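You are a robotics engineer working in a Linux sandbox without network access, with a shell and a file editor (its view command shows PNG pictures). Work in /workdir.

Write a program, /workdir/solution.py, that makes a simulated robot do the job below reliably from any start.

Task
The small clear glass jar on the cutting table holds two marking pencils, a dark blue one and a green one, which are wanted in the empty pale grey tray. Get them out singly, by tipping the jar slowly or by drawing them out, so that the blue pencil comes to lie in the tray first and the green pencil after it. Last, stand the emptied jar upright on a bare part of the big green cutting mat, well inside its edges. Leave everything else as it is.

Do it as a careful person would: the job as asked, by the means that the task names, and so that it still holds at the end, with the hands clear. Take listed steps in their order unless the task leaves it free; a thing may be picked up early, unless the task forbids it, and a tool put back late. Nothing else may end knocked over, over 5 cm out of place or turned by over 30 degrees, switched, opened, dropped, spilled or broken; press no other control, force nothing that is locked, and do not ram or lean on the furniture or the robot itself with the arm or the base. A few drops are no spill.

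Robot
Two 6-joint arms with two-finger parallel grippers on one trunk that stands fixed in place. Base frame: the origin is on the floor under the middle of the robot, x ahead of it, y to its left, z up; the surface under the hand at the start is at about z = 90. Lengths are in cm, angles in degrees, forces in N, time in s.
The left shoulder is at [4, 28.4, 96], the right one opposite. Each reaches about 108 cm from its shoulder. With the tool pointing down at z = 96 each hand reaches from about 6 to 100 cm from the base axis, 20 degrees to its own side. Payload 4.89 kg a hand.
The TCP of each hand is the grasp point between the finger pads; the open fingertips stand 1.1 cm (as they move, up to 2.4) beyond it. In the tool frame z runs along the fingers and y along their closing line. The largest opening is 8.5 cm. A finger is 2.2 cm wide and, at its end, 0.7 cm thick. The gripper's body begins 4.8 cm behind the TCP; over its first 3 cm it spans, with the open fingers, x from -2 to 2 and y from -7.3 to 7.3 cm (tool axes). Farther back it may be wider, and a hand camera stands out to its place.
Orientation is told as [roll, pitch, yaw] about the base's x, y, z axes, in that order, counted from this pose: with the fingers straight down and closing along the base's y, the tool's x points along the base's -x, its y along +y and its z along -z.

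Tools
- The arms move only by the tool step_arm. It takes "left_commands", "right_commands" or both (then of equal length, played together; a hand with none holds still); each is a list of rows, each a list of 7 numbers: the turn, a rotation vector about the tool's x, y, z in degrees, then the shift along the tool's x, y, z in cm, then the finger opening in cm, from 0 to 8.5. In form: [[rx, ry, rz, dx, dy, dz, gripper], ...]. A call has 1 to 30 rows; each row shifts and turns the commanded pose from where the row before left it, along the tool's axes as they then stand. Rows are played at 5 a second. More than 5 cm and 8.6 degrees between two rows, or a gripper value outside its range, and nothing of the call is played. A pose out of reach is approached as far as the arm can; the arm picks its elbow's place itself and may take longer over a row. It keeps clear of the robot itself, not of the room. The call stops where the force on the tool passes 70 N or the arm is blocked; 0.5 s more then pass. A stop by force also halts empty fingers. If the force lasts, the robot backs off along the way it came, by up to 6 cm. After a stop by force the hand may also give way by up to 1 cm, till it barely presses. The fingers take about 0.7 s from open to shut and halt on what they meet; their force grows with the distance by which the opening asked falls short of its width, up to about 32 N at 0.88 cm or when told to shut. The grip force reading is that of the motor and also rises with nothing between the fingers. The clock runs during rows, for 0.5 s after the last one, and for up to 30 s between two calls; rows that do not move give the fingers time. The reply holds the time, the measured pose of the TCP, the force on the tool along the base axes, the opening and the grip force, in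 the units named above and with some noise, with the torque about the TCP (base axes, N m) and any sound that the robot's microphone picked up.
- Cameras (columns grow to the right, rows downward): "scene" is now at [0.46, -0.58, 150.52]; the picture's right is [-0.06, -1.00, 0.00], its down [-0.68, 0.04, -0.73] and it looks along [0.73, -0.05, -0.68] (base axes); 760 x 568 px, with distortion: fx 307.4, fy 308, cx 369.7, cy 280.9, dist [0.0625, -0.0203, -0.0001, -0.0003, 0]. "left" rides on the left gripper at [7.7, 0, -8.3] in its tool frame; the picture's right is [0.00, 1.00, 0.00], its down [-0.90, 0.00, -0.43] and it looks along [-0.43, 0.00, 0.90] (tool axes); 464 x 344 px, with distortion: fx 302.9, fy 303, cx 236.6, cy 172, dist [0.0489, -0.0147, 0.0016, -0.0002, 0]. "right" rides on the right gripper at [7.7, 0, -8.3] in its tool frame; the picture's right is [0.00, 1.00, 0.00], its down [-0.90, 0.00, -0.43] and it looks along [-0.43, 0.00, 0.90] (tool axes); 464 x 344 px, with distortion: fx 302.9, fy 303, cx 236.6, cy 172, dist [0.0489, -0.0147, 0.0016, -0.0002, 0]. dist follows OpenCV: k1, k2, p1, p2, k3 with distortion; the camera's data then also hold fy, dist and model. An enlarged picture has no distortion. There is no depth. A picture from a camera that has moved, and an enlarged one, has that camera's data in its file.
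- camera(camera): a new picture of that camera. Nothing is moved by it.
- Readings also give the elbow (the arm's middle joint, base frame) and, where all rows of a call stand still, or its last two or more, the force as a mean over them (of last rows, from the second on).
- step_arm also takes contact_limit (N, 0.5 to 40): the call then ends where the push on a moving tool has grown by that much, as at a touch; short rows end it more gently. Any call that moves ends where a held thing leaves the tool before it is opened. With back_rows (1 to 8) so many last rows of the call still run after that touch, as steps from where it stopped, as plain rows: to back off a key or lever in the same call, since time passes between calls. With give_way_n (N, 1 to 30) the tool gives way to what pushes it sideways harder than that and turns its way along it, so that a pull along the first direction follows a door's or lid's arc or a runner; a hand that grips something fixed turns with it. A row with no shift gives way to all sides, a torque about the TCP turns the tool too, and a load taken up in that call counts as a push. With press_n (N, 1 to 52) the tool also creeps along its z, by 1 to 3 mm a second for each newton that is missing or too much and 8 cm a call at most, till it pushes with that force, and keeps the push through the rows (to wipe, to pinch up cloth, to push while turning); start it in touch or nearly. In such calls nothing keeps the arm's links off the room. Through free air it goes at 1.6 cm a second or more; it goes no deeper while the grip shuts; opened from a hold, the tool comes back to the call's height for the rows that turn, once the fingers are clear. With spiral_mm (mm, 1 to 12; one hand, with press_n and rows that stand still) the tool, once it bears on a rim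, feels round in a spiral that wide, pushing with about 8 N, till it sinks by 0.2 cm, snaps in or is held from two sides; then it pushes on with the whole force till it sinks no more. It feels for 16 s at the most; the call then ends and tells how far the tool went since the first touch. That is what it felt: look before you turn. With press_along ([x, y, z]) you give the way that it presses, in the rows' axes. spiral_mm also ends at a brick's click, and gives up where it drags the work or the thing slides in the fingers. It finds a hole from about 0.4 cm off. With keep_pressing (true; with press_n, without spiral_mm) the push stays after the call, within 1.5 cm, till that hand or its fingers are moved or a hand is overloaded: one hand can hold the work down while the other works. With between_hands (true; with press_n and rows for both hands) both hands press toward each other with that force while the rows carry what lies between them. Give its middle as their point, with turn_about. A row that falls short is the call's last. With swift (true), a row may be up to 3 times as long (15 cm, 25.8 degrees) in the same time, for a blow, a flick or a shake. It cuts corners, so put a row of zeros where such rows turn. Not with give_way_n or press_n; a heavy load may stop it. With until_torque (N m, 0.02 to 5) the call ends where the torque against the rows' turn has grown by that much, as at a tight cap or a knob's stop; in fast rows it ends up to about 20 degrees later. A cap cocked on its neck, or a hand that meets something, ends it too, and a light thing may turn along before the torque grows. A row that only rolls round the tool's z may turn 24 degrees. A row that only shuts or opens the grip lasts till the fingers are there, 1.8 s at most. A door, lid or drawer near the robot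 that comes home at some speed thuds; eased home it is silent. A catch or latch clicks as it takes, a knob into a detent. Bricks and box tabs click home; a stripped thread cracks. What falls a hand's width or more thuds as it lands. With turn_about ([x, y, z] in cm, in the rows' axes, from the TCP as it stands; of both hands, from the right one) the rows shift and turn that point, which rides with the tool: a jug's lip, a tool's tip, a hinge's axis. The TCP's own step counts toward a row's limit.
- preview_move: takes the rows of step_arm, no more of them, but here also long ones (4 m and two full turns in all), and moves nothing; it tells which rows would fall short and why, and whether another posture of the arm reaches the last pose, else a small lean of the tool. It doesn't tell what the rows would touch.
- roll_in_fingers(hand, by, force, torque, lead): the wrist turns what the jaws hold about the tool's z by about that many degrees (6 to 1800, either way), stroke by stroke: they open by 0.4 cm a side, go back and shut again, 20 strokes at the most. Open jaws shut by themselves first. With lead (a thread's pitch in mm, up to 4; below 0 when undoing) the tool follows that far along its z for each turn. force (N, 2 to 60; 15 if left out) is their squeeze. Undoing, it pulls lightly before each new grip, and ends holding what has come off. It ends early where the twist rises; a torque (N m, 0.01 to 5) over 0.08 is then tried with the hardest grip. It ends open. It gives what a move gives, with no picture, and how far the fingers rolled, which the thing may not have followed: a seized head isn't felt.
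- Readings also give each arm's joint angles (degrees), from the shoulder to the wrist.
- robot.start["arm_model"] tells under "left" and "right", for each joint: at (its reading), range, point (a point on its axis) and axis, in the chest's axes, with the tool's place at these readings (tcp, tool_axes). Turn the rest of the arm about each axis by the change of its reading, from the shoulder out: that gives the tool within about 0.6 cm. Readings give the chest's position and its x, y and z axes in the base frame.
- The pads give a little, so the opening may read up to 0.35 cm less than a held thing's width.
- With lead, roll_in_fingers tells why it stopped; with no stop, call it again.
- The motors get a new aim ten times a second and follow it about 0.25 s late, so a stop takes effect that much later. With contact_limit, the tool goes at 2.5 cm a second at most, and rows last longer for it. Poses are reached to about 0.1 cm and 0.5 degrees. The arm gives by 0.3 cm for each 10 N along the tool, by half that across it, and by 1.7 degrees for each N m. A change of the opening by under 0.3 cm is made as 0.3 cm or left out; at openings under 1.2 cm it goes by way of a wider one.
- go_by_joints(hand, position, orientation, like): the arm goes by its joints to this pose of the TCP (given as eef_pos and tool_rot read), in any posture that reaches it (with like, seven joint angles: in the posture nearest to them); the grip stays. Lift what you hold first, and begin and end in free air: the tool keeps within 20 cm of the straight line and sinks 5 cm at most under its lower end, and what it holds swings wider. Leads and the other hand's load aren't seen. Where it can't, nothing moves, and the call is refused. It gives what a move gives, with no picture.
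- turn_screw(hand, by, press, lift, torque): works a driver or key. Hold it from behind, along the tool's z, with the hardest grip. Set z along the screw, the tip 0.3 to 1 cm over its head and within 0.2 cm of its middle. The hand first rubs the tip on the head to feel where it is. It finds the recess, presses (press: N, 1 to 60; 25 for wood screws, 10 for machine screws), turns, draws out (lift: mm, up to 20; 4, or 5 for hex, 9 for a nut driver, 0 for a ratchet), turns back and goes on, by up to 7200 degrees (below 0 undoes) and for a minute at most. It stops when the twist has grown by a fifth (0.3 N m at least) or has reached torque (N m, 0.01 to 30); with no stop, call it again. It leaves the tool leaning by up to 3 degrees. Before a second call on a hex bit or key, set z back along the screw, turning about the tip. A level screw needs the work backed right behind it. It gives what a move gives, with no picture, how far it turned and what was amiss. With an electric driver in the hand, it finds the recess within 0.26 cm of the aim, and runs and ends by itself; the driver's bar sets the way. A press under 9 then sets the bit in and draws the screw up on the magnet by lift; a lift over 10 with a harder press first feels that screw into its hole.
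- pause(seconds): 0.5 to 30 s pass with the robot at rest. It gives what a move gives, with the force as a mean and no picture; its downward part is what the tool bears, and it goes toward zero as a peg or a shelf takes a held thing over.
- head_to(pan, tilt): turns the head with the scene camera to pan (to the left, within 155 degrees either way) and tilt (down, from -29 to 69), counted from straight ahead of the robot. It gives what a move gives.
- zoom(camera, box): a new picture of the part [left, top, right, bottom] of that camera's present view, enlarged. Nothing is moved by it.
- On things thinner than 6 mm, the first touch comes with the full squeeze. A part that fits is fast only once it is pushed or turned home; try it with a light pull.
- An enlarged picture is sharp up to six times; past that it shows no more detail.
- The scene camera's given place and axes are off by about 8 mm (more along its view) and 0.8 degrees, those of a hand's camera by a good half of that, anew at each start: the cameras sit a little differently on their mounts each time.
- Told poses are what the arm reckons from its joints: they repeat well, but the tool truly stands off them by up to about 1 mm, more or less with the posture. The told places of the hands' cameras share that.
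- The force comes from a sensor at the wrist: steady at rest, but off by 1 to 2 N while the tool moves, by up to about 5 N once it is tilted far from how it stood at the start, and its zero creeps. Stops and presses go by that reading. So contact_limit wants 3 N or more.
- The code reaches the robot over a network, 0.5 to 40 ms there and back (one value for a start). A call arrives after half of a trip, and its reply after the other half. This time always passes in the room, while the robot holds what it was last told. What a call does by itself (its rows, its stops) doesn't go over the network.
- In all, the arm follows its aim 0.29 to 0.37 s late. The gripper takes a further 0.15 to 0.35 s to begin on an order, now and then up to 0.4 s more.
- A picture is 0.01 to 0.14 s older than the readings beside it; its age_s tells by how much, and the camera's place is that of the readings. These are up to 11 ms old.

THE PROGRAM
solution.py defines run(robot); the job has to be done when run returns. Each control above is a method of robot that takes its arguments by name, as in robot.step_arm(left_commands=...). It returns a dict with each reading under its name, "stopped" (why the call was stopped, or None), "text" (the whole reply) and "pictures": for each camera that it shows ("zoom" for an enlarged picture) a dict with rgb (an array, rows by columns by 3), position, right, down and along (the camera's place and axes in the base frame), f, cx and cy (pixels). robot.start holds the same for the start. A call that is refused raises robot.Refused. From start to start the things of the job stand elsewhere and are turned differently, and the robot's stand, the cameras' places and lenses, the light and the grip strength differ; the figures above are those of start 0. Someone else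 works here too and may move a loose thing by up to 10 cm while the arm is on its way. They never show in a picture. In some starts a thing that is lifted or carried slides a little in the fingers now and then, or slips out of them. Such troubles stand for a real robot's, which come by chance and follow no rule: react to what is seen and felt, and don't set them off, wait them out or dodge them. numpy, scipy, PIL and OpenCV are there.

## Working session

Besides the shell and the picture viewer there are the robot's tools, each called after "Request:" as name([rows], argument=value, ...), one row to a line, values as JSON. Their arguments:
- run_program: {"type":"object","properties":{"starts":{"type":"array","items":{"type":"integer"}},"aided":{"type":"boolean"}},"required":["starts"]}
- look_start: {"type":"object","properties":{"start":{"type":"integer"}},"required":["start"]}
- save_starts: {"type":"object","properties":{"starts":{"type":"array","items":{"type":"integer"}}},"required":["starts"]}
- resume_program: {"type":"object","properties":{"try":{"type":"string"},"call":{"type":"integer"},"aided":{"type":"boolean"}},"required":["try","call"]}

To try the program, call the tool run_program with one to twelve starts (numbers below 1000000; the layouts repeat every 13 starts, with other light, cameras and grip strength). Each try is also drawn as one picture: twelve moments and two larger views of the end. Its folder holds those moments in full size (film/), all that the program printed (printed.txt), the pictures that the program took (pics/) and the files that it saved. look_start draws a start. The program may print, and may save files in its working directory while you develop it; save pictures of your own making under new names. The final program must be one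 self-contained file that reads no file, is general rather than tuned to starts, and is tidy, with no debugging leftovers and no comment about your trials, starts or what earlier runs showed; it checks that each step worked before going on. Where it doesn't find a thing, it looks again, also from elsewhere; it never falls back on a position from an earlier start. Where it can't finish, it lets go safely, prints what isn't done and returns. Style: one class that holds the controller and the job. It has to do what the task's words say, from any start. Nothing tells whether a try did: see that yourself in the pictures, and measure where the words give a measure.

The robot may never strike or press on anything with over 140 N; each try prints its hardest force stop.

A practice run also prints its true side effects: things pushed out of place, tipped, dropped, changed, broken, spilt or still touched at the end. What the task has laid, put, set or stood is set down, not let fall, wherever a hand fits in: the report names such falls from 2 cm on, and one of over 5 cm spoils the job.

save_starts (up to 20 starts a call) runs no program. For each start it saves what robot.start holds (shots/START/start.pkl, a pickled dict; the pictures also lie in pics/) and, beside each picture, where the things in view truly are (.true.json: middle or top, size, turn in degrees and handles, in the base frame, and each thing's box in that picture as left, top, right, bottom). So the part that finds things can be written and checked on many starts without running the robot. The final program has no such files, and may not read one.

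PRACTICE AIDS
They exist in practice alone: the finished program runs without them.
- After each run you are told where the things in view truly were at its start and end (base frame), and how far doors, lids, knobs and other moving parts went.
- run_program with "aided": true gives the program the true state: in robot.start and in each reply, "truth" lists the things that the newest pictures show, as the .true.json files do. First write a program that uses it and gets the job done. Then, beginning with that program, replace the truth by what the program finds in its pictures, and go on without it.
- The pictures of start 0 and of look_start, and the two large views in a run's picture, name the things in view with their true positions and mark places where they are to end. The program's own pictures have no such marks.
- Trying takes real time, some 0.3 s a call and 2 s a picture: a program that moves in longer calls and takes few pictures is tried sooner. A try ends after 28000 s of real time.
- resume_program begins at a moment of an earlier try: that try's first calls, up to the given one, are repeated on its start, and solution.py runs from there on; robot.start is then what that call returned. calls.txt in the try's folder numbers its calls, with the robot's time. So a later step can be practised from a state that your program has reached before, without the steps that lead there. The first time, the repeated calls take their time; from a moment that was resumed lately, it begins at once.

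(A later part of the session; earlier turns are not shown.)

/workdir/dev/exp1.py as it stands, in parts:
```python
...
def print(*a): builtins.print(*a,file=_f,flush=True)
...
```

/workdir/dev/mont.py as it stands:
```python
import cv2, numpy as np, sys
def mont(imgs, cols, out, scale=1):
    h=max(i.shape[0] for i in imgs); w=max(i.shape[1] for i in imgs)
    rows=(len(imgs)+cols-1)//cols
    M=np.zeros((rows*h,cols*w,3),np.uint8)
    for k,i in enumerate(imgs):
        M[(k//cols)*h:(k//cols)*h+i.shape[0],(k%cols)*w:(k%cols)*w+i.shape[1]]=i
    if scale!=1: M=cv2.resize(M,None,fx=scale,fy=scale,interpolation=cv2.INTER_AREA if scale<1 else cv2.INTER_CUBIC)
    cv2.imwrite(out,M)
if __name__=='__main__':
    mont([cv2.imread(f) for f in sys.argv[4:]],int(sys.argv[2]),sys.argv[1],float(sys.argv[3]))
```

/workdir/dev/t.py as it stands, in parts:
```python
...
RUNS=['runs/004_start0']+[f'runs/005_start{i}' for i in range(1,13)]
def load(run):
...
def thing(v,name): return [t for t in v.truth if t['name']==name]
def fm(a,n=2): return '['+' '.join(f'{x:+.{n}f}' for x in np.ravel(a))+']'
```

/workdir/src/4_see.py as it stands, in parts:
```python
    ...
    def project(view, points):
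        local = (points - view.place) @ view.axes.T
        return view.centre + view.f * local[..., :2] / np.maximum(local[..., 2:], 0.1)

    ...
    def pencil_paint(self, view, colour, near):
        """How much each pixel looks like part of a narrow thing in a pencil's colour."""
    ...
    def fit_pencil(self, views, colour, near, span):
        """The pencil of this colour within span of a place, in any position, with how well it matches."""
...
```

```bash
cd /workdir; cat src/4_see.py; cat dev/core.py
```

```text
    # ---------------------------------------------------------------- pictures

    def as_view(self, camera, picture):
        """A picture without distortion, with its camera's corrected place and the part that shows the room."""
        rgb, f = picture["rgb"], picture["f"]
        clear = np.ones(rgb.shape[:2], np.uint8)
        if "dist" in picture:
            lens = np.array([[f, 0, picture["cx"]], [0, picture["fy"], picture["cy"]], [0, 0, 1]])
            ideal = np.array([[f, 0, picture["cx"]], [0, f, picture["cy"]], [0, 0, 1]])
            maps = cv2.initUndistortRectifyMap(lens, np.array(picture["dist"]), None, ideal,
                                               rgb.shape[1::-1], cv2.CV_32FC1)
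            rgb = cv2.remap(rgb, *maps, cv2.INTER_LINEAR, borderMode=cv2.BORDER_REPLICATE)
            clear = cv2.remap(clear, *maps, cv2.INTER_NEAREST)
        axes = np.array([picture["right"], picture["down"], picture["along"]])
        view = Record(rgb=rgb, f=f, centre=np.array([picture["cx"], picture["cy"]]), axes=axes, clear=clear,
                      place=picture["position"] + self.mount_error.get(camera, np.zeros(3)) @ axes)
        view.red, view.green, view.blue = np.log(cv2.GaussianBlur(rgb.astype(np.float32), (0, 0), 0.8) + 8).transpose(2, 0, 1)
        if camera in HANDS:
            place, tool = self.pose(camera)
            for box in self.hand_boxes(self.state[camera + "_gripper_width"])[:4]:
                for mirror in ([1, 1, 1], [1, -1, 1]):
                    corners = (lattice(*box.T).reshape(-1, 3) * mirror) @ tool.T + place
                    cv2.fillConvexPoly(clear, cv2.convexHull(self.project(view, corners).astype(np.int32)), 0)
        return view

    @staticmethod
    def project(view, points):
        local = (points - view.place) @ view.axes.T
        return view.centre + view.f * local[..., :2] / np.maximum(local[..., 2:], 0.1)

    @staticmethod
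    def scale(view, point):
        """Pixels per cm at a point."""
        return view.f / max((point - view.place) @ view.axes[2], 5.0)

    def read(self, view, image, points):
        """An image's values where these points show in it; NaN where they are out of sight."""
        pixels = np.moveaxis(self.project(view, points), -1, 0)[::-1]
        return ndimage.map_coordinates(np.where(view.clear > 0, image, np.nan), pixels, order=1, cval=np.nan)

    @staticmethod
    def mean_seen(values, least=0.5):
        """The mean along the last axis of what is in sight; it sinks where less than a share least is."""
        return np.nansum(values, axis=-1) / np.maximum((~np.isnan(values)).sum(axis=-1), least * values.shape[-1])

    def fit_mount(self, hand, views):
        """A hand camera's shift on its mount, from the dark outline of the open pads: shift and match."""
        view, (place, tool) = views[-1], self.pose(hand)
        light = np.mean([np.maximum(v.red, v.green) for v in views], axis=0)
        edges = np.array([[(-1.2, 0, -1.5), (-1.2, 0, 0.4)], [(-0.7, 0, 0.95), (0.5, 0, 0.95)],
                          [(1.0, 0.15, 0.95), (1.0, 0.55, 0.95)], [(1.0, 0.7, 0.65), (1.0, 0.7, 0.15)]])
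        edges += [0, self.state[hand + "_gripper_width"] / 2, 0]
        edges = np.concatenate([edges, edges[:, ::-1] * [1, -1, 1]])
        points = np.linspace(edges[:, 0], edges[:, 1], 10, axis=1) @ tool.T + place

        def contrast(shifts, gap):
            pixels = self.project(view, points - (shifts @ view.axes)[:, None, None])
            outward = gap * unit(pixels[..., -1:, :] - pixels[..., :1, :])[..., ::-1] * [1, -1]
            outside, inside = (ndimage.map_coordinates(light, np.moveaxis(p, -1, 0)[::-1], order=1, mode="nearest")
                               for p in (pixels + outward, pixels - outward))
            return np.tanh(outside - inside).mean(axis=(1, 2))

        rough, match = best_fit(lambda s: contrast(s, 4), np.zeros(3), [1.5, 1.5, 2.4], [0.12, 0.12, 0.3], 2)
        return best_fit(lambda s: contrast(s, 1.2), rough, [0.2, 0.2, 0.4], [0.04, 0.04, 0.08], 3)[0], match

    # ---------------------------------------------------------------- the tray in pictures

    @staticmethod
    def greyness(view):
        return (ramp(view.blue - view.red, -0.75, -0.45) * ramp(view.blue - view.red, 0.45, 0.25)
                * ramp(np.abs(view.green - view.red), 0.3, 0.2) * ramp(view.green, 3.4, 3.8))

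    @staticmethod
    def tray_outline(rows, inset, viewpoint=None):
        """Points round the rim for rows (x, y, yaw); from a viewpoint, walls that face it count from their foot."""
        long, short = np.linspace(-15.5, 15.5, 14), np.linspace(-6.5, 6.5, 7)
        half = TRAY_HALF - inset
        local = np.array([(u, side * half[1], 0, side) for side in (-1, 1) for u in long]
                         + [(side * half[0], v, side, 0) for side in (-1, 1) for v in short])
        axes = np.stack([level(rows[:, 2]), level(rows[:, 2] + 90)], axis=1)
        points = (rows * [1, 1, 0] + [0, 0, TABLE + TRAY_HEIGHT])[:, None] + local[:, :2] @ axes
        if viewpoint is not None:
            points[..., 2] -= TRAY_HEIGHT * (((viewpoint - points) * (local[:, 2:] @ axes)).sum(axis=-1) > 0)
        return points

    def fit_tray(self, views, near, span):
        """The tray within span of a place: a grey box whose pale rim stands out. None if it isn't there."""
        greys = [self.greyness(view) for view in views]

        def grey_box(rows):
            total = 0
            for view, grey in zip(views, greys):
                inside = np.concatenate([self.tray_outline(rows, 1.2), self.tray_outline(rows, 4.5)[:, ::2]], axis=1)
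                total += self.mean_seen(self.read(view, grey, inside) - 0.5)
                total -= self.mean_seen(self.read(view, grey, self.tray_outline(rows, -1.2, view.place)) - 0.5)
            return total / len(views)

        def rim(rows):
            total = 0
            for view, grey in zip(views, greys):
                top, outside = self.tray_outline(rows, 0.17), self.tray_outline(rows, -0.3)
                step = self.read(view, view.blue, top) - self.read(view, view.blue, outside)
                total += self.mean_seen(np.tanh(step / 0.5) * self.read(view, grey, top))
            return total / len(views)

        rough, fill = best_fit(grey_box, [near[0], near[1], 0], [span, span, 90], [1.5, 1.5, 7.5], 2)
        (x, y, yaw), match = best_fit(rim, rough, [2.4, 2.4, 6], [0.3, 0.3, 1.5], 3)
        self.note("tray", fill, match)
        if fill < 0.5 or match < 0.3:
            return None
        return Record(centre=np.array([x, y, TABLE + TRAY_WALL]), yaw=yaw)

    # ---------------------------------------------------------------- the jar in pictures

    def glassiness(self, view, near):
        """Thin lines that are darker and greyer than their surroundings, as glass is where it is seen edge-on."""
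        size = int(1.1 * self.scale(view, near)) * 2 + 1
        around = np.log(cv2.medianBlur(view.rgb, size).astype(np.float32) + 8).transpose(2, 0, 1)
        darker = np.maximum(around[0], around[1]) - np.maximum(view.red, view.green)
        greyer = np.ptp(around, axis=0) - np.ptp([view.red, view.green, view.blue], axis=0)
        return ramp(darker + 0.7 * np.minimum(greyer, 2 * darker + 0.1), 0.03, 0.3)

    @staticmethod
    def jar_outline(bases, axes, inset, viewpoint):
        """Points on the silhouettes of jars with these bases and axes, that far inside them."""
        offset = viewpoint - bases
        height = (offset * axes).sum(axis=1, keepdims=True)
        front = unit(offset - height * axes + 1e-6)[:, None]
        side, axes = np.cross(axes[:, None], front), axes[:, None]
        limit = np.arccos(np.minimum(JAR_RADIUS / np.linalg.norm(offset - height * axes[:, 0], axis=1), 1))[:, None]
        ring = np.broadcast_to(np.linspace(-np.pi, np.pi, 30, endpoint=False), (len(bases), 30))
        angles = np.concatenate([ring, np.repeat(limit, 5, axis=1), np.repeat(-limit, 5, axis=1)], axis=1)[..., None]
        at_top = (np.abs(ring) > limit) == (height > JAR_HEIGHT / 2)
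        walls = np.broadcast_to(np.tile(np.linspace(1.2, JAR_SHOULDER - 0.8, 5), 2), (len(bases), 10))
        heights = np.concatenate([np.where(at_top, JAR_SHOULDER, 0.6), walls], axis=1)[..., None]
        points = bases[:, None] + heights * axes + JAR_RADIUS * (np.cos(angles) * front + np.sin(angles) * side)
        sight = unit(points - viewpoint)
        outward = np.cos(angles) * front + np.sin(angles) * side
        outward[:, :30] += np.where(at_top, 0.3, -0.3)[..., None] * axes * 0
        outward = unit(outward - (outward * sight).sum(axis=-1, keepdims=True) * sight)
        return points - inset * outward

    def jar_match(self, views, glass, bases, axes):
        total = 0
        for view, lines in zip(views, glass):
            outside, edge, band = (self.read(view, lines, self.jar_outline(bases, axes, inset, view.place))
                                   for inset in (-0.3, 0.1, 0.25))
            total += self.mean_seen((edge + band) / 2 - outside)
        return total / len(views)

    def fit_jar(self, views, near, span):
        """The upright jar within span of a place, with how well it matches."""
        glass = [self.glassiness(view, at_height(near, TABLE + 4)) for view in views]

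        def upright(rows):
            bases = np.c_[rows, np.full(len(rows), TABLE)]
            return self.jar_match(views, glass, bases, np.broadcast_to(UP, bases.shape))

        place, match = best_fit(upright, near[:2], [span, span], [0.25, 0.25], 3)
        return Record(base=at_height(place, TABLE), axis=UP, match=match)

    # ---------------------------------------------------------------- the pencils in pictures

    def pencil_paint(self, view, colour, near):
        """How much each pixel looks like part of a narrow thing in a pencil's colour."""
        warmth = view.red - view.green
        if colour == "blue":
            tint = view.blue - np.maximum(view.red, view.green)
            allowed = ramp(view.blue - view.green + 0.3 * (4.4 - view.green), -0.2, 0.0) * ramp(warmth, 0.6, 0.45)
        else:
            tint = 2 * view.green - view.red - view.blue
            allowed = ramp(view.blue - view.green, -0.35, -0.5) * ramp(warmth, -0.6, -0.45)
        narrow = cv2.morphologyEx(tint, cv2.MORPH_TOPHAT, disc(2.8 * self.scale(view, near)))
        return ramp(narrow, 0.08, 0.35) * allowed

    def pencil_match(self, views, paints, middles, axes):
        """How well painted shafts with these middles and axes fit the views."""
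        half = (PENCIL_LENGTH - PENCIL_CONE) / 2
        shafts = middles[:, None] + np.linspace(0.3 - half, half - 0.3, 16)[:, None] * axes[:, None]
        total = 0
        for view, paint in zip(views, paints):
            side = unit(np.cross(axes, middles - view.place))[:, None]
            left, right, off_left, off_right = (self.read(view, paint, shafts + gap * side)
                                                for gap in (-0.3, 0.3, -0.85, 0.85))
            total += self.mean_seen((left + right) / 2 - 0.3 * np.nan_to_num(off_left + off_right))
        return total / len(views)

    def fit_pencil(self, views, colour, near, span):
        """The pencil of this colour within span of a place, in any position, with how well it matches."""
        paints = [self.pencil_paint(view, colour, at_height(near, TABLE + 6)) for view in views]
        across = np.arange(-span, span, 0.4)
        cells = lattice(near[0] + across, near[1] + across, TABLE + np.arange(0.6, 14, 0.4)).reshape(-1, 3)
        votes = np.sort([np.nan_to_num(self.read(v, paint, cells)) for v, paint in zip(views, paints)], axis=0)
        votes = votes[:-1].mean(axis=0)
        ends = cells[np.argsort(-votes)[:600][self.random.integers(0, np.clip((votes > 0.3).sum(), 2, 600), (2, 4000))]]
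        middles, axes = ends.mean(axis=0), unit(ends[1] - ends[0] + 1e-6)
        best = self.pencil_match(views, paints, middles, axes).argmax()
        middle, axis = middles[best], axes[best]
        side = unit(np.cross(axis, views[0].place - middle))
        frame = np.array([axis, side, np.cross(axis, side)])

        def shaft(rows):
            return middle + rows[:, :3] @ frame, unit(axis + rows[:, 3:] @ frame[1:])

        row, match = best_fit(lambda rows: self.pencil_match(views, paints, *shaft(rows)), np.zeros(5),
                              [2.4, 0.3, 0.3, 0.06, 0.06], [0.6, 0.3, 0.3, 0.06, 0.06])
        middle, axis = (part[0] for part in shaft(row[None]))
        return Record(colour=colour, middle=middle, axis=axis * np.copysign(1, axis[2]), match=match)

from types import SimpleNamespace as Record

import cv2
import numpy as np
from scipy import ndimage, optimize
from scipy.spatial.transform import Rotation

UP = np.array([0.0, 0.0, 1.0])
TOOL_DOWN = np.diag([-1.0, 1.0, -1.0])
OPEN = 8.5

def unit(v):
    return v / np.linalg.norm(v)

def spin(axis, degrees):
    return Rotation.from_rotvec(np.radians(degrees) * unit(np.asarray(axis, float))).as_matrix()

def angle_about(a, b, axis):
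    return np.degrees(np.arctan2(np.cross(a, b) @ axis, a @ b - (a @ axis) * (b @ axis)))

def swing(a, b):
    axis = np.cross(a, b)
    return spin(axis, angle_about(a, b, unit(axis))) if np.linalg.norm(axis) > 1e-9 else np.eye(3)

def facing(yaw, tilt=0.0):
    return Rotation.from_euler("yz", [-tilt, yaw], degrees=True).as_matrix() @ TOOL_DOWN

def heading(v):
    return np.degrees(np.arctan2(v[1], v[0]))

def flat(degrees):
    return np.array([np.cos(np.radians(degrees)), np.sin(np.radians(degrees)), 0.0])

class Core:
    def __init__(self, robot):
        self.robot = robot
        self.state = dict(robot.start)
        self.arms = {hand: self.read_arm(hand) for hand in ("left", "right")}
        self.opening = {"left": OPEN, "right": OPEN}

    def read_arm(self, hand):
        start = self.robot.start
        model, real = start["arm_model"][hand], [0, 1, 3, 4, 5, 6]
        axes, origin = np.array(start["chest axes"]), np.array(start["chest position"])
        return Record(at=np.array(model["at"])[real], range=np.array(model["range"])[real],
                      point=np.array(model["point"])[real] @ axes + origin,
                      axis=np.array(model["axis"])[real] @ axes,
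                      tcp=np.array(model["tcp"]) @ axes + origin,
                      tool=(np.array(model["tool_axes"]) @ axes).T)

    def posture(self, hand, pose):
        arm, (place, tool) = self.arms[hand], pose
        base, normal, tool_z = arm.point[0], arm.axis[1], arm.tool[:, 2]
        hand_length = (arm.tcp - arm.point[4]) @ tool_z
        wrist_then = arm.tcp - hand_length * tool_z
        side = (wrist_then - base) @ normal
        reach = place - hand_length * tool[:, 2] - base
        if np.hypot(*reach[:2]) < abs(side) + 5:
            return None
        pan = heading(reach) - np.degrees(np.arcsin(side / np.hypot(*reach[:2]))) - heading(np.cross(normal, UP))
        back = spin(UP, -pan)
        wrist, tool = base + back @ reach, back @ tool
        fifth = unit(np.cross(normal, tool[:, 2])) * np.sign(np.cross(normal, tool_z) @ arm.axis[4])
        knuckle = wrist - fifth * ((wrist_then - arm.point[4]) @ arm.axis[4])
        in_plane = np.eye(3) - np.outer(normal, normal)
        upper, fore, span = np.array([arm.point[2] - arm.point[1], arm.point[3] - arm.point[2],
                                      knuckle - arm.point[1]]) @ in_plane
        a, b, c = np.linalg.norm([upper, fore, span], axis=1)
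        cosine = (a * a + c * c - b * b) / (2 * a * c)
        if abs(cosine) > 0.99:
            return None
        raised = spin(normal, -np.degrees(np.arccos(cosine))) @ span * a / c
        pitches = [angle_about(upper, raised, normal), angle_about(fore, span - raised, normal),
                   angle_about(arm.axis[4], fifth, normal)]
        turned = spin(normal, pitches[2])
        bend = angle_about(turned @ tool_z, tool[:, 2], fifth)
        turned = spin(fifth, bend) @ turned
        roll = angle_about(turned @ arm.tool[:, 0], tool[:, 0], turned @ arm.axis[5])
        angles = arm.at + [pan * arm.axis[0][2], pitches[0], pitches[1] - pitches[0],
                           (pitches[2] - pitches[1]) * np.sign(arm.axis[3] @ normal), bend, roll]
        middle = arm.range.mean(axis=1)
        angles = (angles - middle + 180) % 360 - 180 + middle
        if min((angles - arm.range[:, 0]).min(), (arm.range[:, 1] - angles).min()) < 3:
            return None
        elbow = arm.point[1] + raised
        joints = np.array([elbow + side * normal, elbow, arm.point[1] + span, knuckle, wrist])
        return Record(angles=angles, joints=(joints - base) @ back + base)

    def pose(self, hand):
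        turn = Rotation.from_euler("xyz", self.state[hand + "_tool_rot"], degrees=True)
        return np.array(self.state[hand + "_eef_pos"]), turn.as_matrix() @ TOOL_DOWN

    def route(self, hand, start, end, step=4.5, turn=8.0):
        swings, rolls = [], []
        for _, tool in (start, end):
            lean = swing(-UP, tool[:, 2])
            swings.append(Rotation.from_matrix(lean).as_rotvec())
            rolls.append(heading(-(lean.T @ tool)[:, 0]))
        short = (rolls[1] - rolls[0] + 180) % 360 - 180
        for roll in (short, short - np.copysign(360, short)):
            degrees = np.degrees(np.linalg.norm(swings[1] - swings[0])) + abs(roll)
            count = int(1.6 * max(np.linalg.norm(end[0] - start[0]) / step, degrees / turn)) + 1
            shares = 0.5 - 0.5 * np.cos(np.linspace(0, np.pi, count + 1))
            poses = [(start[0] + s * (end[0] - start[0]),
                      Rotation.from_rotvec(swings[0] + s * (swings[1] - swings[0])).as_matrix()
                      @ facing(rolls[0] + s * roll)) for s in shares]
            postures = [self.posture(hand, pose) for pose in poses[1:]]
            if all(postures) and (np.abs(np.diff([p.angles for p in postures], axis=0)) < 45).all():
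                return poses
        return None

    def move(self, hand, *goals, step=4.5, turn=8.0, **stops):
        poses = [self.pose(hand)]
        for goal in goals:
            leg = self.route(hand, poses[-1], goal, step, turn)
            if leg is None:
                raise RuntimeError("no route")
            poses += leg[1:]
        poses += poses[-1:]
        rows = [[*Rotation.from_matrix(a[1].T @ b[1]).as_rotvec(degrees=True).tolist(),
                 *(a[1].T @ (b[0] - a[0])).tolist(), self.opening[hand]] for a, b in zip(poses, poses[1:])]
        for first in range(0, len(rows), 30):
            self.state = self.robot.step_arm(**{hand + "_commands": rows[first:first + 30]}, **stops)
            if self.state["stopped"]:
                print('STOP',self.state['time'],self.state[hand+'_eef_pos'],self.state[hand+'_gripper_width'],[l for l in self.state['text'].split('\n') if not l.startswith(('left','right','chest','head','time'))]); self.tr()
                return False
        p,R=self.pose(hand)
        print('move',hand,len(rows),'t',self.state['time'],'err',(p-goals[-1][0]).round(2),round(np.degrees(Rotation.from_matrix(R.T@goals[-1][1]).magnitude()),2),'w',self.state[hand+'_gripper_width'],self.state[hand+'_grip_force'],self.state[hand+'_wrist_force'],[l for l in self.state['text'].split('\n') if not l.startswith(('left','right','chest','head','time'))])
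        self.tr()
        return True

    def jaws(self, hand, opening):
        self.opening[hand] = float(opening)
        self.state = self.robot.step_arm(**{hand + "_commands": [[0, 0, 0, 0, 0, 0, float(opening)]] * 2})
        print('jaws',opening,self.state[hand+'_gripper_width'],self.state[hand+'_grip_force'],self.state['time'],[l for l in self.state['text'].split('\n') if not l.startswith(('left','right','chest','head','time'))])
        return self.state[hand + "_gripper_width"]
```

```bash
cd /workdir; cat dev/exp1.py dev/t.py dev/t1.py dev/show.py dev/ev.py
```

```text
import pickle,builtins
_f=open('dbg.txt','w')
def print(*a): builtins.print(*a,file=_f,flush=True)
class Exp(Core):
    log=[]
    def snap(s,name,cam,box=None):
        r=s.robot.zoom(camera=cam,box=box) if box else s.robot.camera(camera=cam)
        pic=r['pictures']['zoom' if box else cam]
        s.truth=r['truth']
        s.log.append(dict(name=name,cam=cam,pic=pic,truth=r['truth'],state={k:v for k,v in s.state.items() if k not in('pictures','truth')}))
        print('  snap',name); s.state['truth']=r['truth']; s.tr()
        for t in s.truth:
            if t['name']!='marking pencil': s.known[t['name']]=t
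        return pic
    last=None
    def tr(s):
        cur=[(t['name'][:6],t['centre'],t['yaw'],t['tilt']) for t in s.state.get('truth',[]) if t['name'] in('marking pencil','pencil jar','tea tray')]
        if cur!=s.last: print('    truth',s.state['left_eef_pos'],s.state['right_eef_pos'],cur)
        s.last=cur
    def zbox(s,c,half):
        P=s.scene; d=np.array(c)-P['position']; z=d@P['along']
        u=P['cx']+P['f']*d@P['right']/z; v=P['cy']+P['f']*d@P['down']/z; h=P['f']*half/z
        return [int(max(0,u-h*4/3)),int(max(0,v-h)),int(min(760,u+h*4/3)),int(min(568,v+h))]
    def eye(s,hand,target,yaw,tilt,dist):
        for dy,dt in sorted([(a,b) for a in range(-90,91,10) for b in range(0,41,5)],key=lambda x:abs(x[0])+2*x[1]):
            R=facing(yaw+dy,tilt+dt); cam=np.array(target)-dist*(R@[-.43,0,.903])
            pose=cam-R@[7.7,0,-8.3],R
            if pose[0][2]>110 and s.posture(hand,pose) and s.route(hand,s.pose(hand),pose):
                if dy or dt: print('eye',dy,dt)
                return pose
        raise RuntimeError('no eye')
    def pencils(s):
        return [np.array(t['centre']) for t in s.truth if t['name']=='marking pencil']
    def run(s):
        s.known={}
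        s.move('right',(np.array([35,-55,125.]),facing(0)))
        s.move('left',(np.array([30,55,125.]),facing(0)))
        s.state=s.robot.head_to(pan=0,tilt=45)
        s.scene=s.snap('scene','scene')
        s.snap('scene_mid','scene',s.zbox([55,5,92],28))
        jar=np.array(s.known['pencil jar']['centre']); tray=s.known['tea tray']
        s.snap('scene_jar','scene',s.zbox(jar+[0,0,2],13))
        s.snap('scene_mat','scene',s.zbox(s.known['craft mat']['top'],26))
        h='left'
        for k,(yaw,tilt) in enumerate([(-30,-20),(-110,-5),(40,-5),(-35,15)]):
            s.move(h,s.eye(h,jar+[8,0,0],yaw,tilt,38)); s.snap(f'calL{k}',h)
        for n,colour in enumerate(('blue','green')):
            for attempt in range(3):
                for k,(yaw,tilt) in enumerate([(-100,5),(0,5)]):
                    s.move(h,s.eye(h,np.array(s.known['pencil jar']['centre'])+[0,0,2],yaw,tilt,32)); s.snap(f'{colour}_view{k}',h)
                jar=np.array(s.known['pencil jar']['centre'])
                ps=[p for p in s.pencils() if np.linalg.norm((p-jar)[:2])<3]
                if not ps: print('no pencil'); return
                ps.sort(key=lambda p:-(p-jar)@flat(s.known['pencil jar']['yaw']+120))
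                p=ps[0]; best=None
                for az in range(-180,180,5):
                    R=facing(az,57); g=np.r_[p[:2],101.7]-1.4*R[:,2]
                    qs=[s.posture(h,(g+o,R)) for o in (0*UP,-7*R[:,2],-7*R[:,2]+8*UP,14*UP)]
                    if not all(qs): continue
                    low=qs[0].joints[:,2].min()
                    if len(ps)>1:
                        psi=abs((heading(ps[1]-p)-az+180)%360-180); cost=min(abs(psi-82),max(0,psi-25))
                    else: cost=abs(low-115)
                    if best is None or cost<best[0]: best=(cost,g,R,az)
                _,g,R,az=best; print('az',az,best[0])
                s.jaws(h,2.5)
                s.move(h,(g-7*R[:,2]+8*UP,R),(g-7*R[:,2],R)); s.snap(f'{colour}_pre',h)
                if min([np.linalg.norm(q-p) for q in s.pencils()]+[9])<0.25: break
                print('MOVED'); s.move(h,(g-7*R[:,2]+8*UP,R))
            s.move(h,(g,R),step=1.5); s.snap(f'{colour}_at',h)
            s.snap(f'{colour}_at_scene','scene',s.zbox(jar+[0,0,6],13))
            s.jaws(h,0.0)
            if not s.move(h,(g+13*UP,R),step=2): s.state=s.robot.pause(seconds=2); s.snap('lost','scene'); s.snap('lost',h); return
            s.snap(f'{colour}_held',h)
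            s.snap(f'{colour}_held_scene','scene',s.zbox(g+[0,0,9],13))
            tray=s.known['tea tray']; c=np.array(tray['centre']); best=None
            for yaw in (tray['yaw'],tray['yaw']+180):
                L=facing(yaw,-30); u=flat(yaw)
                e=np.r_[c[:2],92.1]+u*(-2.5,5)[n]+np.cross(UP,u)*(1,-1)[n]-1.4*L[:,2]
                qs=[s.posture(h,(e+o*UP,L)) for o in (0,22)]
                if all(qs) and (best is None or qs[0].angles[2]<best[0]): best=(qs[0].angles[2],e,L)
            _,e,L=best
            if not s.move(h,(np.r_[e[:2],114],L),step=3): s.state=s.robot.pause(seconds=2); s.snap('lost','scene'); s.snap('lost',h); return
            s.snap(f'{colour}_over',h); s.snap(f'{colour}_over_scene','scene',s.zbox(c+[0,0,8],22))
            s.move(h,(e+2*UP,L),step=2); s.move(h,(e,L),step=.5,contact_limit=3)
            s.snap(f'{colour}_down',h)
            s.jaws(h,2.2)
            s.move(h,(e+12*UP,L),step=2)
            s.move(h,s.eye(h,c,heading(-L[:,0]),-25,38)); s.jaws(h,OPEN); s.snap(f'{colour}_laid',h)
            s.snap(f'{colour}_laid_scene','scene',s.zbox(c,16))
        s.move(h,(np.array([30,55,125.]),facing(0)))
        h='right'; mat=np.array(s.known['craft mat']['top'])
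        spot=mat+[-12.5,-10,0]
        for k,(yaw,tilt) in enumerate([(20,-20),(100,-5),(-50,-5),(20,15)]):
            s.move(h,s.eye(h,mat+[-18,-2,0],yaw,tilt,38)); s.snap(f'calR{k}',h)
        s.move(h,s.eye(h,spot+[4,0,0],20,-20,42)); s.snap('mat',h)
        for k,(yaw,tilt) in enumerate([(90,-10),(0,-10)]):
            s.move(h,s.eye(h,np.array(s.known['pencil jar']['centre']),yaw,tilt,30)); s.snap(f'jar_view{k}',h)
        s.snap('jar_scene','scene',s.zbox(jar+[0,0,2],13))
        jar=np.array(s.known['pencil jar']['centre']); R=facing(0)
        s.move(h,(np.r_[jar[:2],106],R)); s.snap('jar_pre',h)
        jar=np.array(s.known['pencil jar']['centre'])
        s.move(h,(np.r_[jar[:2],103],R),(np.r_[jar[:2],96],R),step=1.5); s.snap('jar_at',h)
        s.jaws(h,0)
        ok=s.move(h,(np.r_[jar[:2],101],R),step=1.5); s.snap('jar_held',h)
        if ok: ok=s.move(h,(np.r_[spot[:2],101],R),step=3); s.snap('jar_over',h)
        if ok:
            s.move(h,(np.r_[spot[:2],97.5],R),step=1); s.move(h,(np.r_[spot[:2],95.8],R),step=.3,contact_limit=4); s.snap('jar_down',h)
        s.jaws(h,OPEN)
        s.move(h,(s.pose(h)[0]+14*UP,R),step=2); s.snap('jar_left',h)
def run(robot):
    e=Exp(robot)
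    try: e.run()
    finally: pickle.dump(e.log,open('log.pkl','wb'))
import sys,pickle,glob,time,os
import numpy as np,cv2
sys.path.insert(0,'/workdir/dev')
from mont import mont
exec(''.join(open(f).read() for f in sorted(glob.glob('/workdir/src/*.py'))))
RUNS=['runs/004_start0']+[f'runs/005_start{i}' for i in range(1,13)]
def load(run):
    log=pickle.load(open('/workdir/'+run+'/log.pkl','rb')); E={e['name']:e for e in log}
    st=pickle.load(open('/workdir/shots/%s/start.pkl'%run.split('start')[1],'rb'))
    J=PencilJob(Record(start=st))
    def view(n):
        e=E[n]; J.state=e['state']; v=J.as_view(e['cam'],e['pic']); v.truth=e['truth']; return v
    for h,c in(('left','L'),('right','R')):
        J.mount_error[h],m=J.fit_mount(h,[view(f'cal{c}{k}') for k in range(4)])
    return J,view
def thing(v,name): return [t for t in v.truth if t['name']==name]
def fm(a,n=2): return '['+' '.join(f'{x:+.{n}f}' for x in np.ravel(a))+']'
from t import *
for run in RUNS:
    J,view=load(run); s=view('scene'); tr=thing(s,'tea tray')[0]; line=run[-7:]
    for names,near,span in((['scene'],[55,5],35),(['blue_laid'],tr['centre'],12),(['blue_over'],tr['centre'],12),(['green_laid','green_over'],tr['centre'],12)):
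        t=time.time(); r=J.fit_tray([view(n) for n in names],np.array(near)+1.3,span)
        line+=' | '+(fm(np.r_[r.centre[:2]-tr['centre'][:2],(r.yaw-tr['yaw']+90)%180-90],1) if r else 'none')+' %.2f %.2f'%J.last[1:]
    print(line)
for run in RUNS:
    J,view=load(run); line=run[-7:]
    for names,near,span in((['scene_mid'],[50,0],30),(['blue_view0','blue_view1'],None,14),(['jar_view0','jar_view1'],None,14),(['jar_pre'],None,12),(['jar_at'],None,4),(['jar_left'],None,10)):
        vs=[view(n) for n in names]; c=np.array(thing(vs[0],'pencil jar')[0]['centre'])
        r=J.fit_jar(vs,np.array(near) if near else c+[1.1,-.7,0],span)
        line+=' | '+fm(r.base[:2]-c[:2],1)+' %.2f'%r.match
    r=J.fit_jar([view('calR0'),view('calR3')],c+[-5,0,0],12)
    print(line,'| absent %.2f'%r.match)
import sys,pickle,cv2,numpy as np
sys.path.insert(0,'/workdir/dev')
from mont import mont
log=pickle.load(open(sys.argv[1]+'/log.pkl','rb'))
ims=[]
for n in sys.argv[3:]:
    for e in log:
        if e['name']==n:
            im=e['pic']['rgb'][...,::-1].copy(); im=cv2.resize(im,(464,346),interpolation=cv2.INTER_AREA) if im.shape[1]>464 else im
            cv2.putText(im,n,(4,14),0,.5,(255,255,255),1); ims.append(im)
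mont(ims,int(sys.argv[2]),'/workdir/dev/a.png')
import sys,re
for d in sys.argv[1:]:
    print('==',d)
    for l in open(d+'/dbg.txt'):
        if l.startswith(('STOP','MOVED','az','no pencil')) or (l.startswith('jaws 0')): print('  ',l.strip()[:230])
```

```bash
cd /workdir; export OMP_NUM_THREADS=1 OPENBLAS_NUM_THREADS=1; python3 dev/show.py runs/005_start3 3 scene scene_mid scene_jar scene_mat blue_view0 blue_view1 blue_pre blue_at blue_held blue_over blue_laid green_laid; cat dev/mont.py; python3 - <<'E'
import pickle
log=pickle.load(open('runs/005_start3/log.pkl','rb'))
for t in log[0]['truth']: print(t)
E
```

```text
import cv2, numpy as np, sys
def mont(imgs, cols, out, scale=1):
    h=max(i.shape[0] for i in imgs); w=max(i.shape[1] for i in imgs)
    rows=(len(imgs)+cols-1)//cols
    M=np.zeros((rows*h,cols*w,3),np.uint8)
    for k,i in enumerate(imgs):
        M[(k//cols)*h:(k//cols)*h+i.shape[0],(k%cols)*w:(k%cols)*w+i.shape[1]]=i
    if scale!=1: M=cv2.resize(M,None,fx=scale,fy=scale,interpolation=cv2.INTER_AREA if scale<1 else cv2.INTER_CUBIC)
    cv2.imwrite(out,M)
if __name__=='__main__':
    mont([cv2.imread(f) for f in sys.argv[4:]],int(sys.argv[2]),sys.argv[1],float(sys.argv[3]))
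{'name': 'marking pencil', 'centre': [44.0, -6.1, 97.5], 'size': [1.2, 1.2, 14.0], 'yaw': -38.0, 'tilt': 0, 'foot_top_z': [90.5, 104.5]}
{'name': 'tea tray', 'centre': [50.6, 27.7, 93.0], 'size': [33.0, 15.0, 6.0], 'yaw': -132.0, 'tilt': 0, 'foot_top_z': [90.0, 96.0]}
{'name': 'marking pencil', 'centre': [40.8, -5.1, 97.5], 'size': [1.2, 1.2, 14.0], 'yaw': 112.0, 'tilt': 0, 'foot_top_z': [90.5, 104.5]}
{'name': 'pencil jar', 'centre': [42.4, -5.6, 94.5], 'size': [6.8, 6.8, 9.0], 'yaw': -138.0, 'tilt': 0, 'foot_top_z': [90.0, 99.0]}
{'name': 'craft mat', 'top': [89.9, -3.1, 90.3], 'size': [56.0, 40.0], 'yaw': -150.0}
{'name': 'sponge', 'centre': [45.1, -34.5, 91.6], 'corners': [[44.7, -39.8, 91.7], [49.9, -36.8, 90.3], [45.4, -29.1, 90.3], [40.2, -32.1, 90.3]], 'top_z': 93.2}
```

View /workdir/dev/a.png

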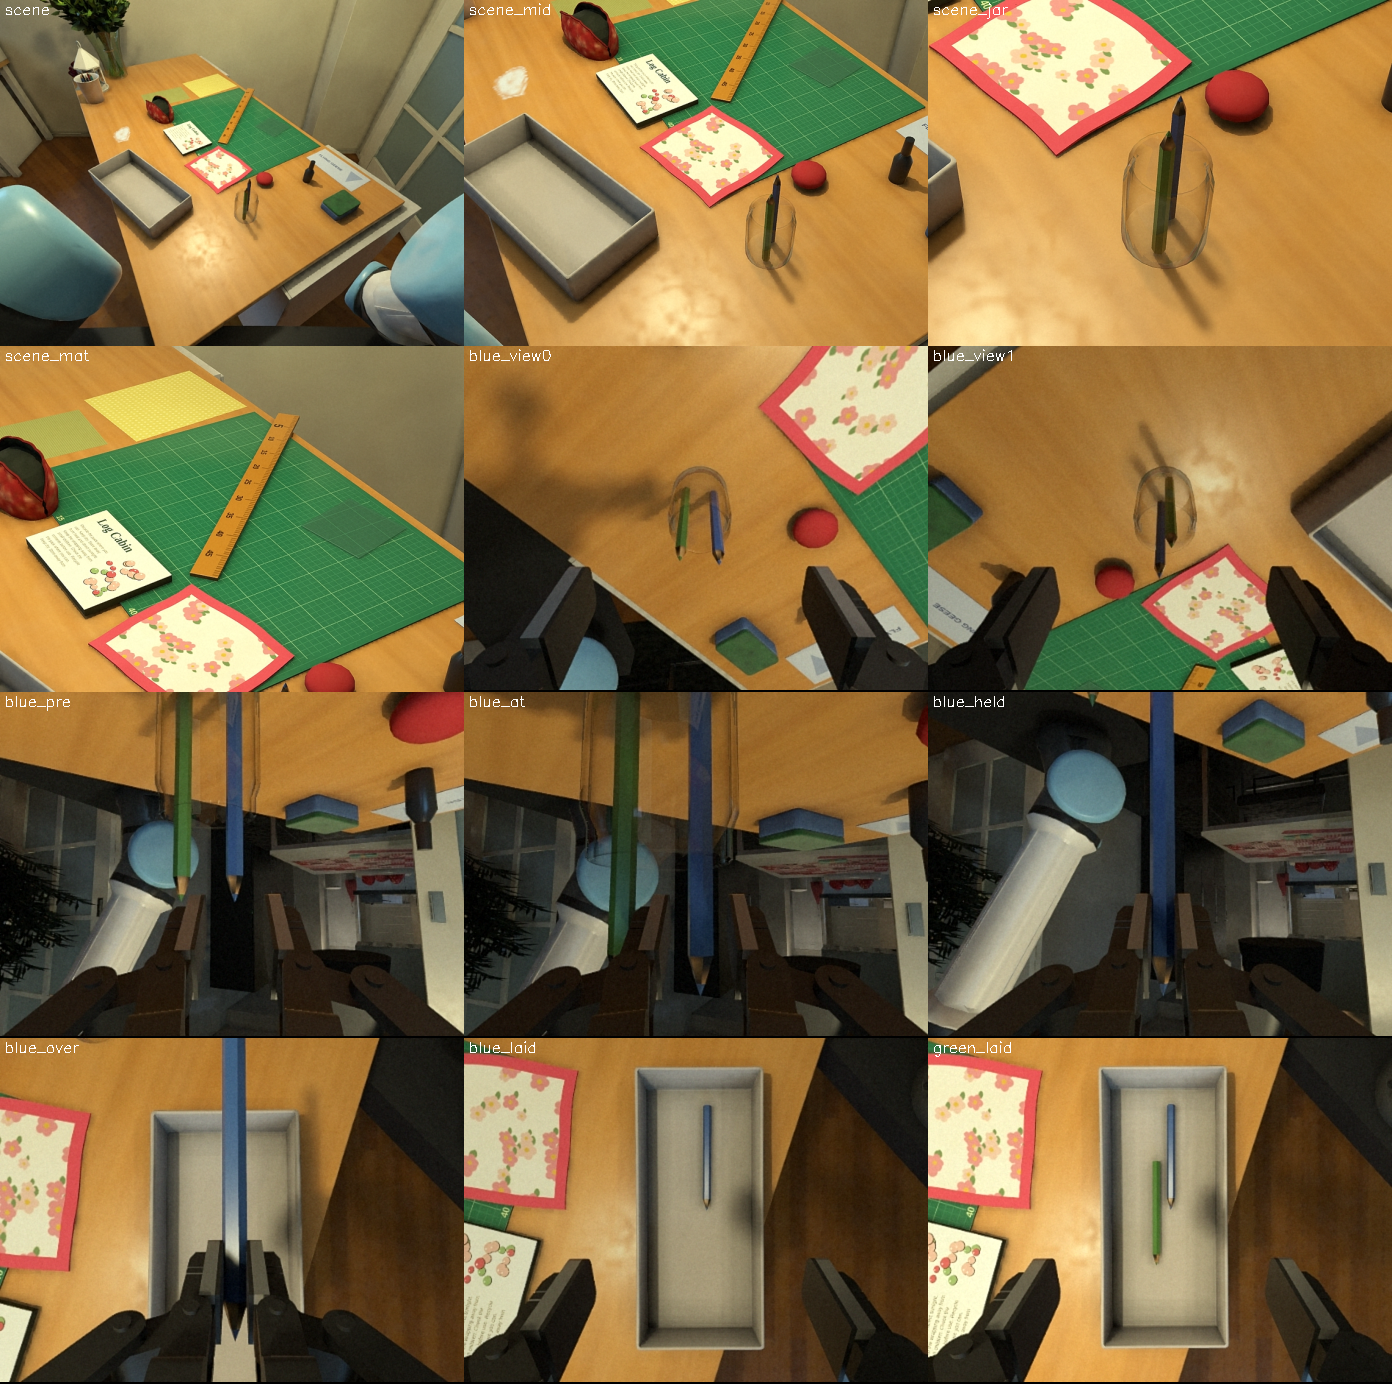

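```bash
cd /workdir/dev; export OMP_NUM_THREADS=1 OPENBLAS_NUM_THREADS=1; cat > t2.py <<'E'
from t import *
for run in RUNS:
    J,view=load(run); line=run[-7:]
    for names,cols in ((['blue_view0','blue_view1'],('blue','green')),(['calL1','calL2','calL3'],('blue','green')),(['green_view0','green_view1'],('green','blue'))):
        vs=[view(n) for n in names]; c=np.array(thing(vs[0],'pencil jar')[0]['centre'])
        ps=thing(vs[0],'marking pencil')
        for col in cols:
            t=time.time()
            r=J.fit_pencil(vs,col,c+[1,-1,0],8)
            top=r.middle+r.axis*4
            e=min((np.array(p['centre'])+[0,0,3.15]-top for p in ps),key=np.linalg.norm)
            line+=' | '+fm(e,1)+' %2.0f %.2f'%(np.degrees(np.arccos(r.axis[2])),r.match)
    print(line,'%.1f'%(time.time()-t))
E
timeout 550 python3 t2.py
```

```text
_start0 | [+0.0 -0.1 +0.2]  1 0.87 | [-0.1 +0.0 +0.8]  1 0.99 | [-0.1 -0.1 +0.4]  0 0.68 | [+0.0 +0.1 +0.8]  1 0.97 | [-0.1 +0.0 +0.5]  0 0.99 | [+5.6 +9.7 +2.5] 13 0.00 0.1
_start1 | [+0.3 +0.1 -0.2]  0 0.73 | [+0.2 -0.0 +0.4]  1 0.99 | [+0.3 -0.2 +0.2]  2 0.53 | [+0.1 -0.0 -0.2]  3 0.65 | [+0.2 -0.0 +0.4]  1 0.99 | [+6.8 +8.3 +2.7]  8 0.00 0.1
_start2 | [-0.2 -0.4 -0.4]  2 0.70 | [-0.3 -0.2 +0.2]  1 0.97 | [-0.4 -0.3 -0.4]  2 0.62 | [-0.1 -0.2 -0.1]  3 0.77 | [-0.2 -0.3 +0.2]  1 0.98 | [+5.7 +7.8 +2.5] 13 0.00 0.1
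_start3 | [+0.1 -0.1 +0.3]  0 0.83 | [+0.1 -0.1 +0.3]  0 0.98 | [+0.1 -0.2 +0.1]  1 0.64 | [+0.1 -0.0 +0.6]  0 0.94 | [+0.1 -0.1 +0.4]  0 0.98 | [+5.5 +9.3 +2.5] 13 0.00 0.1
_start4 | [+0.1 +0.0 +0.4]  2 0.67 | [+0.1 +0.0 +0.4]  1 0.99 | [+0.3 -0.1 +0.2]  1 0.74 | [+0.1 -0.1 +0.2]  1 0.94 | [+0.2 -0.0 +0.4]  1 0.99 | [+5.4 +8.6 +2.5] 13 0.00 0.1
_start5 | [-0.1 -0.2 +0.4]  2 0.67 | [-0.2 -0.1 +0.9]  0 0.97 | [-0.2 -0.1 +0.7]  1 0.57 | [+0.0 -0.1 +1.0]  1 0.92 | [-0.2 +0.0 +0.9]  0 0.98 | [+5.5 +8.2 +2.5] 13 0.00 0.1
_start6 | [-0.2 -0.1 -0.2]  1 0.75 | [-0.2 -0.1 +0.2]  2 0.95 | [-0.4 -0.2 -0.6] 15 0.41 | [-0.1 +0.0 +0.3]  2 0.76 | [-0.2 -0.1 +0.2]  2 0.96 | [-0.2 -0.1 -0.2]  2 0.74 0.1
_start7 | [-0.0 +0.0 +0.5]  2 0.72 | [-0.0 -0.0 +0.5]  1 0.97 | [+0.1 -0.1 +0.1]  1 0.61 | [+0.2 +0.0 +0.7]  0 0.97 | [+0.0 -0.0 +0.5]  1 0.96 | [+5.6 +9.5 +2.5] 13 0.00 0.1
_start8 | [+0.0 -0.2 -0.9] 32 0.56 | [+0.2 -0.0 +0.4]  0 0.97 | [+0.2 -0.2 +0.2]  1 0.57 | [+0.0 -0.1 +0.3]  0 0.88 | [+0.2 -0.0 +0.4]  0 0.96 | [+5.4 +8.8 +2.5] 13 0.00 0.1
_start9 | [+0.0 -0.0 +0.2]  2 0.79 | [+0.0 +0.0 +0.5]  1 0.95 | [+0.1 +0.1 +1.2] 14 0.45 | [-0.1 -0.0 +0.6]  0 0.88 | [-0.1 +0.0 +0.4]  1 0.95 | [+6.0 +10.1 +2.5] 13 0.00 0.1
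start10 | [-0.1 -0.1 +0.4]  1 0.84 | [-0.1 -0.2 +0.4]  1 0.99 | [+0.0 +0.2 -0.2] 13 0.39 | [+0.0 -0.1 +0.8]  1 0.95 | [-0.1 -0.2 +0.6]  1 0.99 | [-0.1 -0.1 +0.5]  1 0.87 0.1
start11 | [-0.0 +0.0 +0.6]  2 0.76 | [+0.1 +0.0 +0.6]  0 1.00 | [-0.0 -0.2 +0.3]  1 0.61 | [+0.1 +0.0 +0.8]  1 0.95 | [+0.1 +0.0 +0.5]  1 0.99 | [+5.5 +9.3 +2.5] 13 0.00 0.1
start12 | [-0.0 -0.1 +0.5]  1 0.76 | [+0.0 -0.2 +0.3]  1 0.98 | [+0.1 -0.2 +0.0] 11 0.42 | [-0.1 -0.1 +0.5]  1 0.94 | [-0.1 -0.5 +0.4]  8 0.90 | [+6.4 +10.7 +2.5] 13 0.00 0.1
```

```bash
cd /workdir/dev; export OMP_NUM_THREADS=1 OPENBLAS_NUM_THREADS=1; cat > t3.py <<'E'
from t import *
ims=[]
for run in [RUNS[i] for i in (1,6,8,9,10,12)]:
    J,view=load(run); 
    for n in ('blue_view0','blue_view1','calL1','calL2','calL3'):
        v=view(n); c=np.array(thing(v,'pencil jar')[0]['centre'])
        p=J.project(v,c+[0,0,3]).astype(int)
        b=J.pencil_paint(v,'blue',c); g=J.pencil_paint(v,'green',c)
        m=(np.dstack([b,g,b*0.6])*255).astype(np.uint8)
        cr=lambda a:cv2.resize(cv2.getRectSubPix(a,(70,115),tuple(map(float,p))),None,fx=2,fy=2,interpolation=cv2.INTER_CUBIC)
        ims+= [cr(v.rgb[...,::-1].copy()),cr(m)]
mont(ims,10,'a.png')
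E
timeout 550 python3 t3.py
```

```text
(no output)
```

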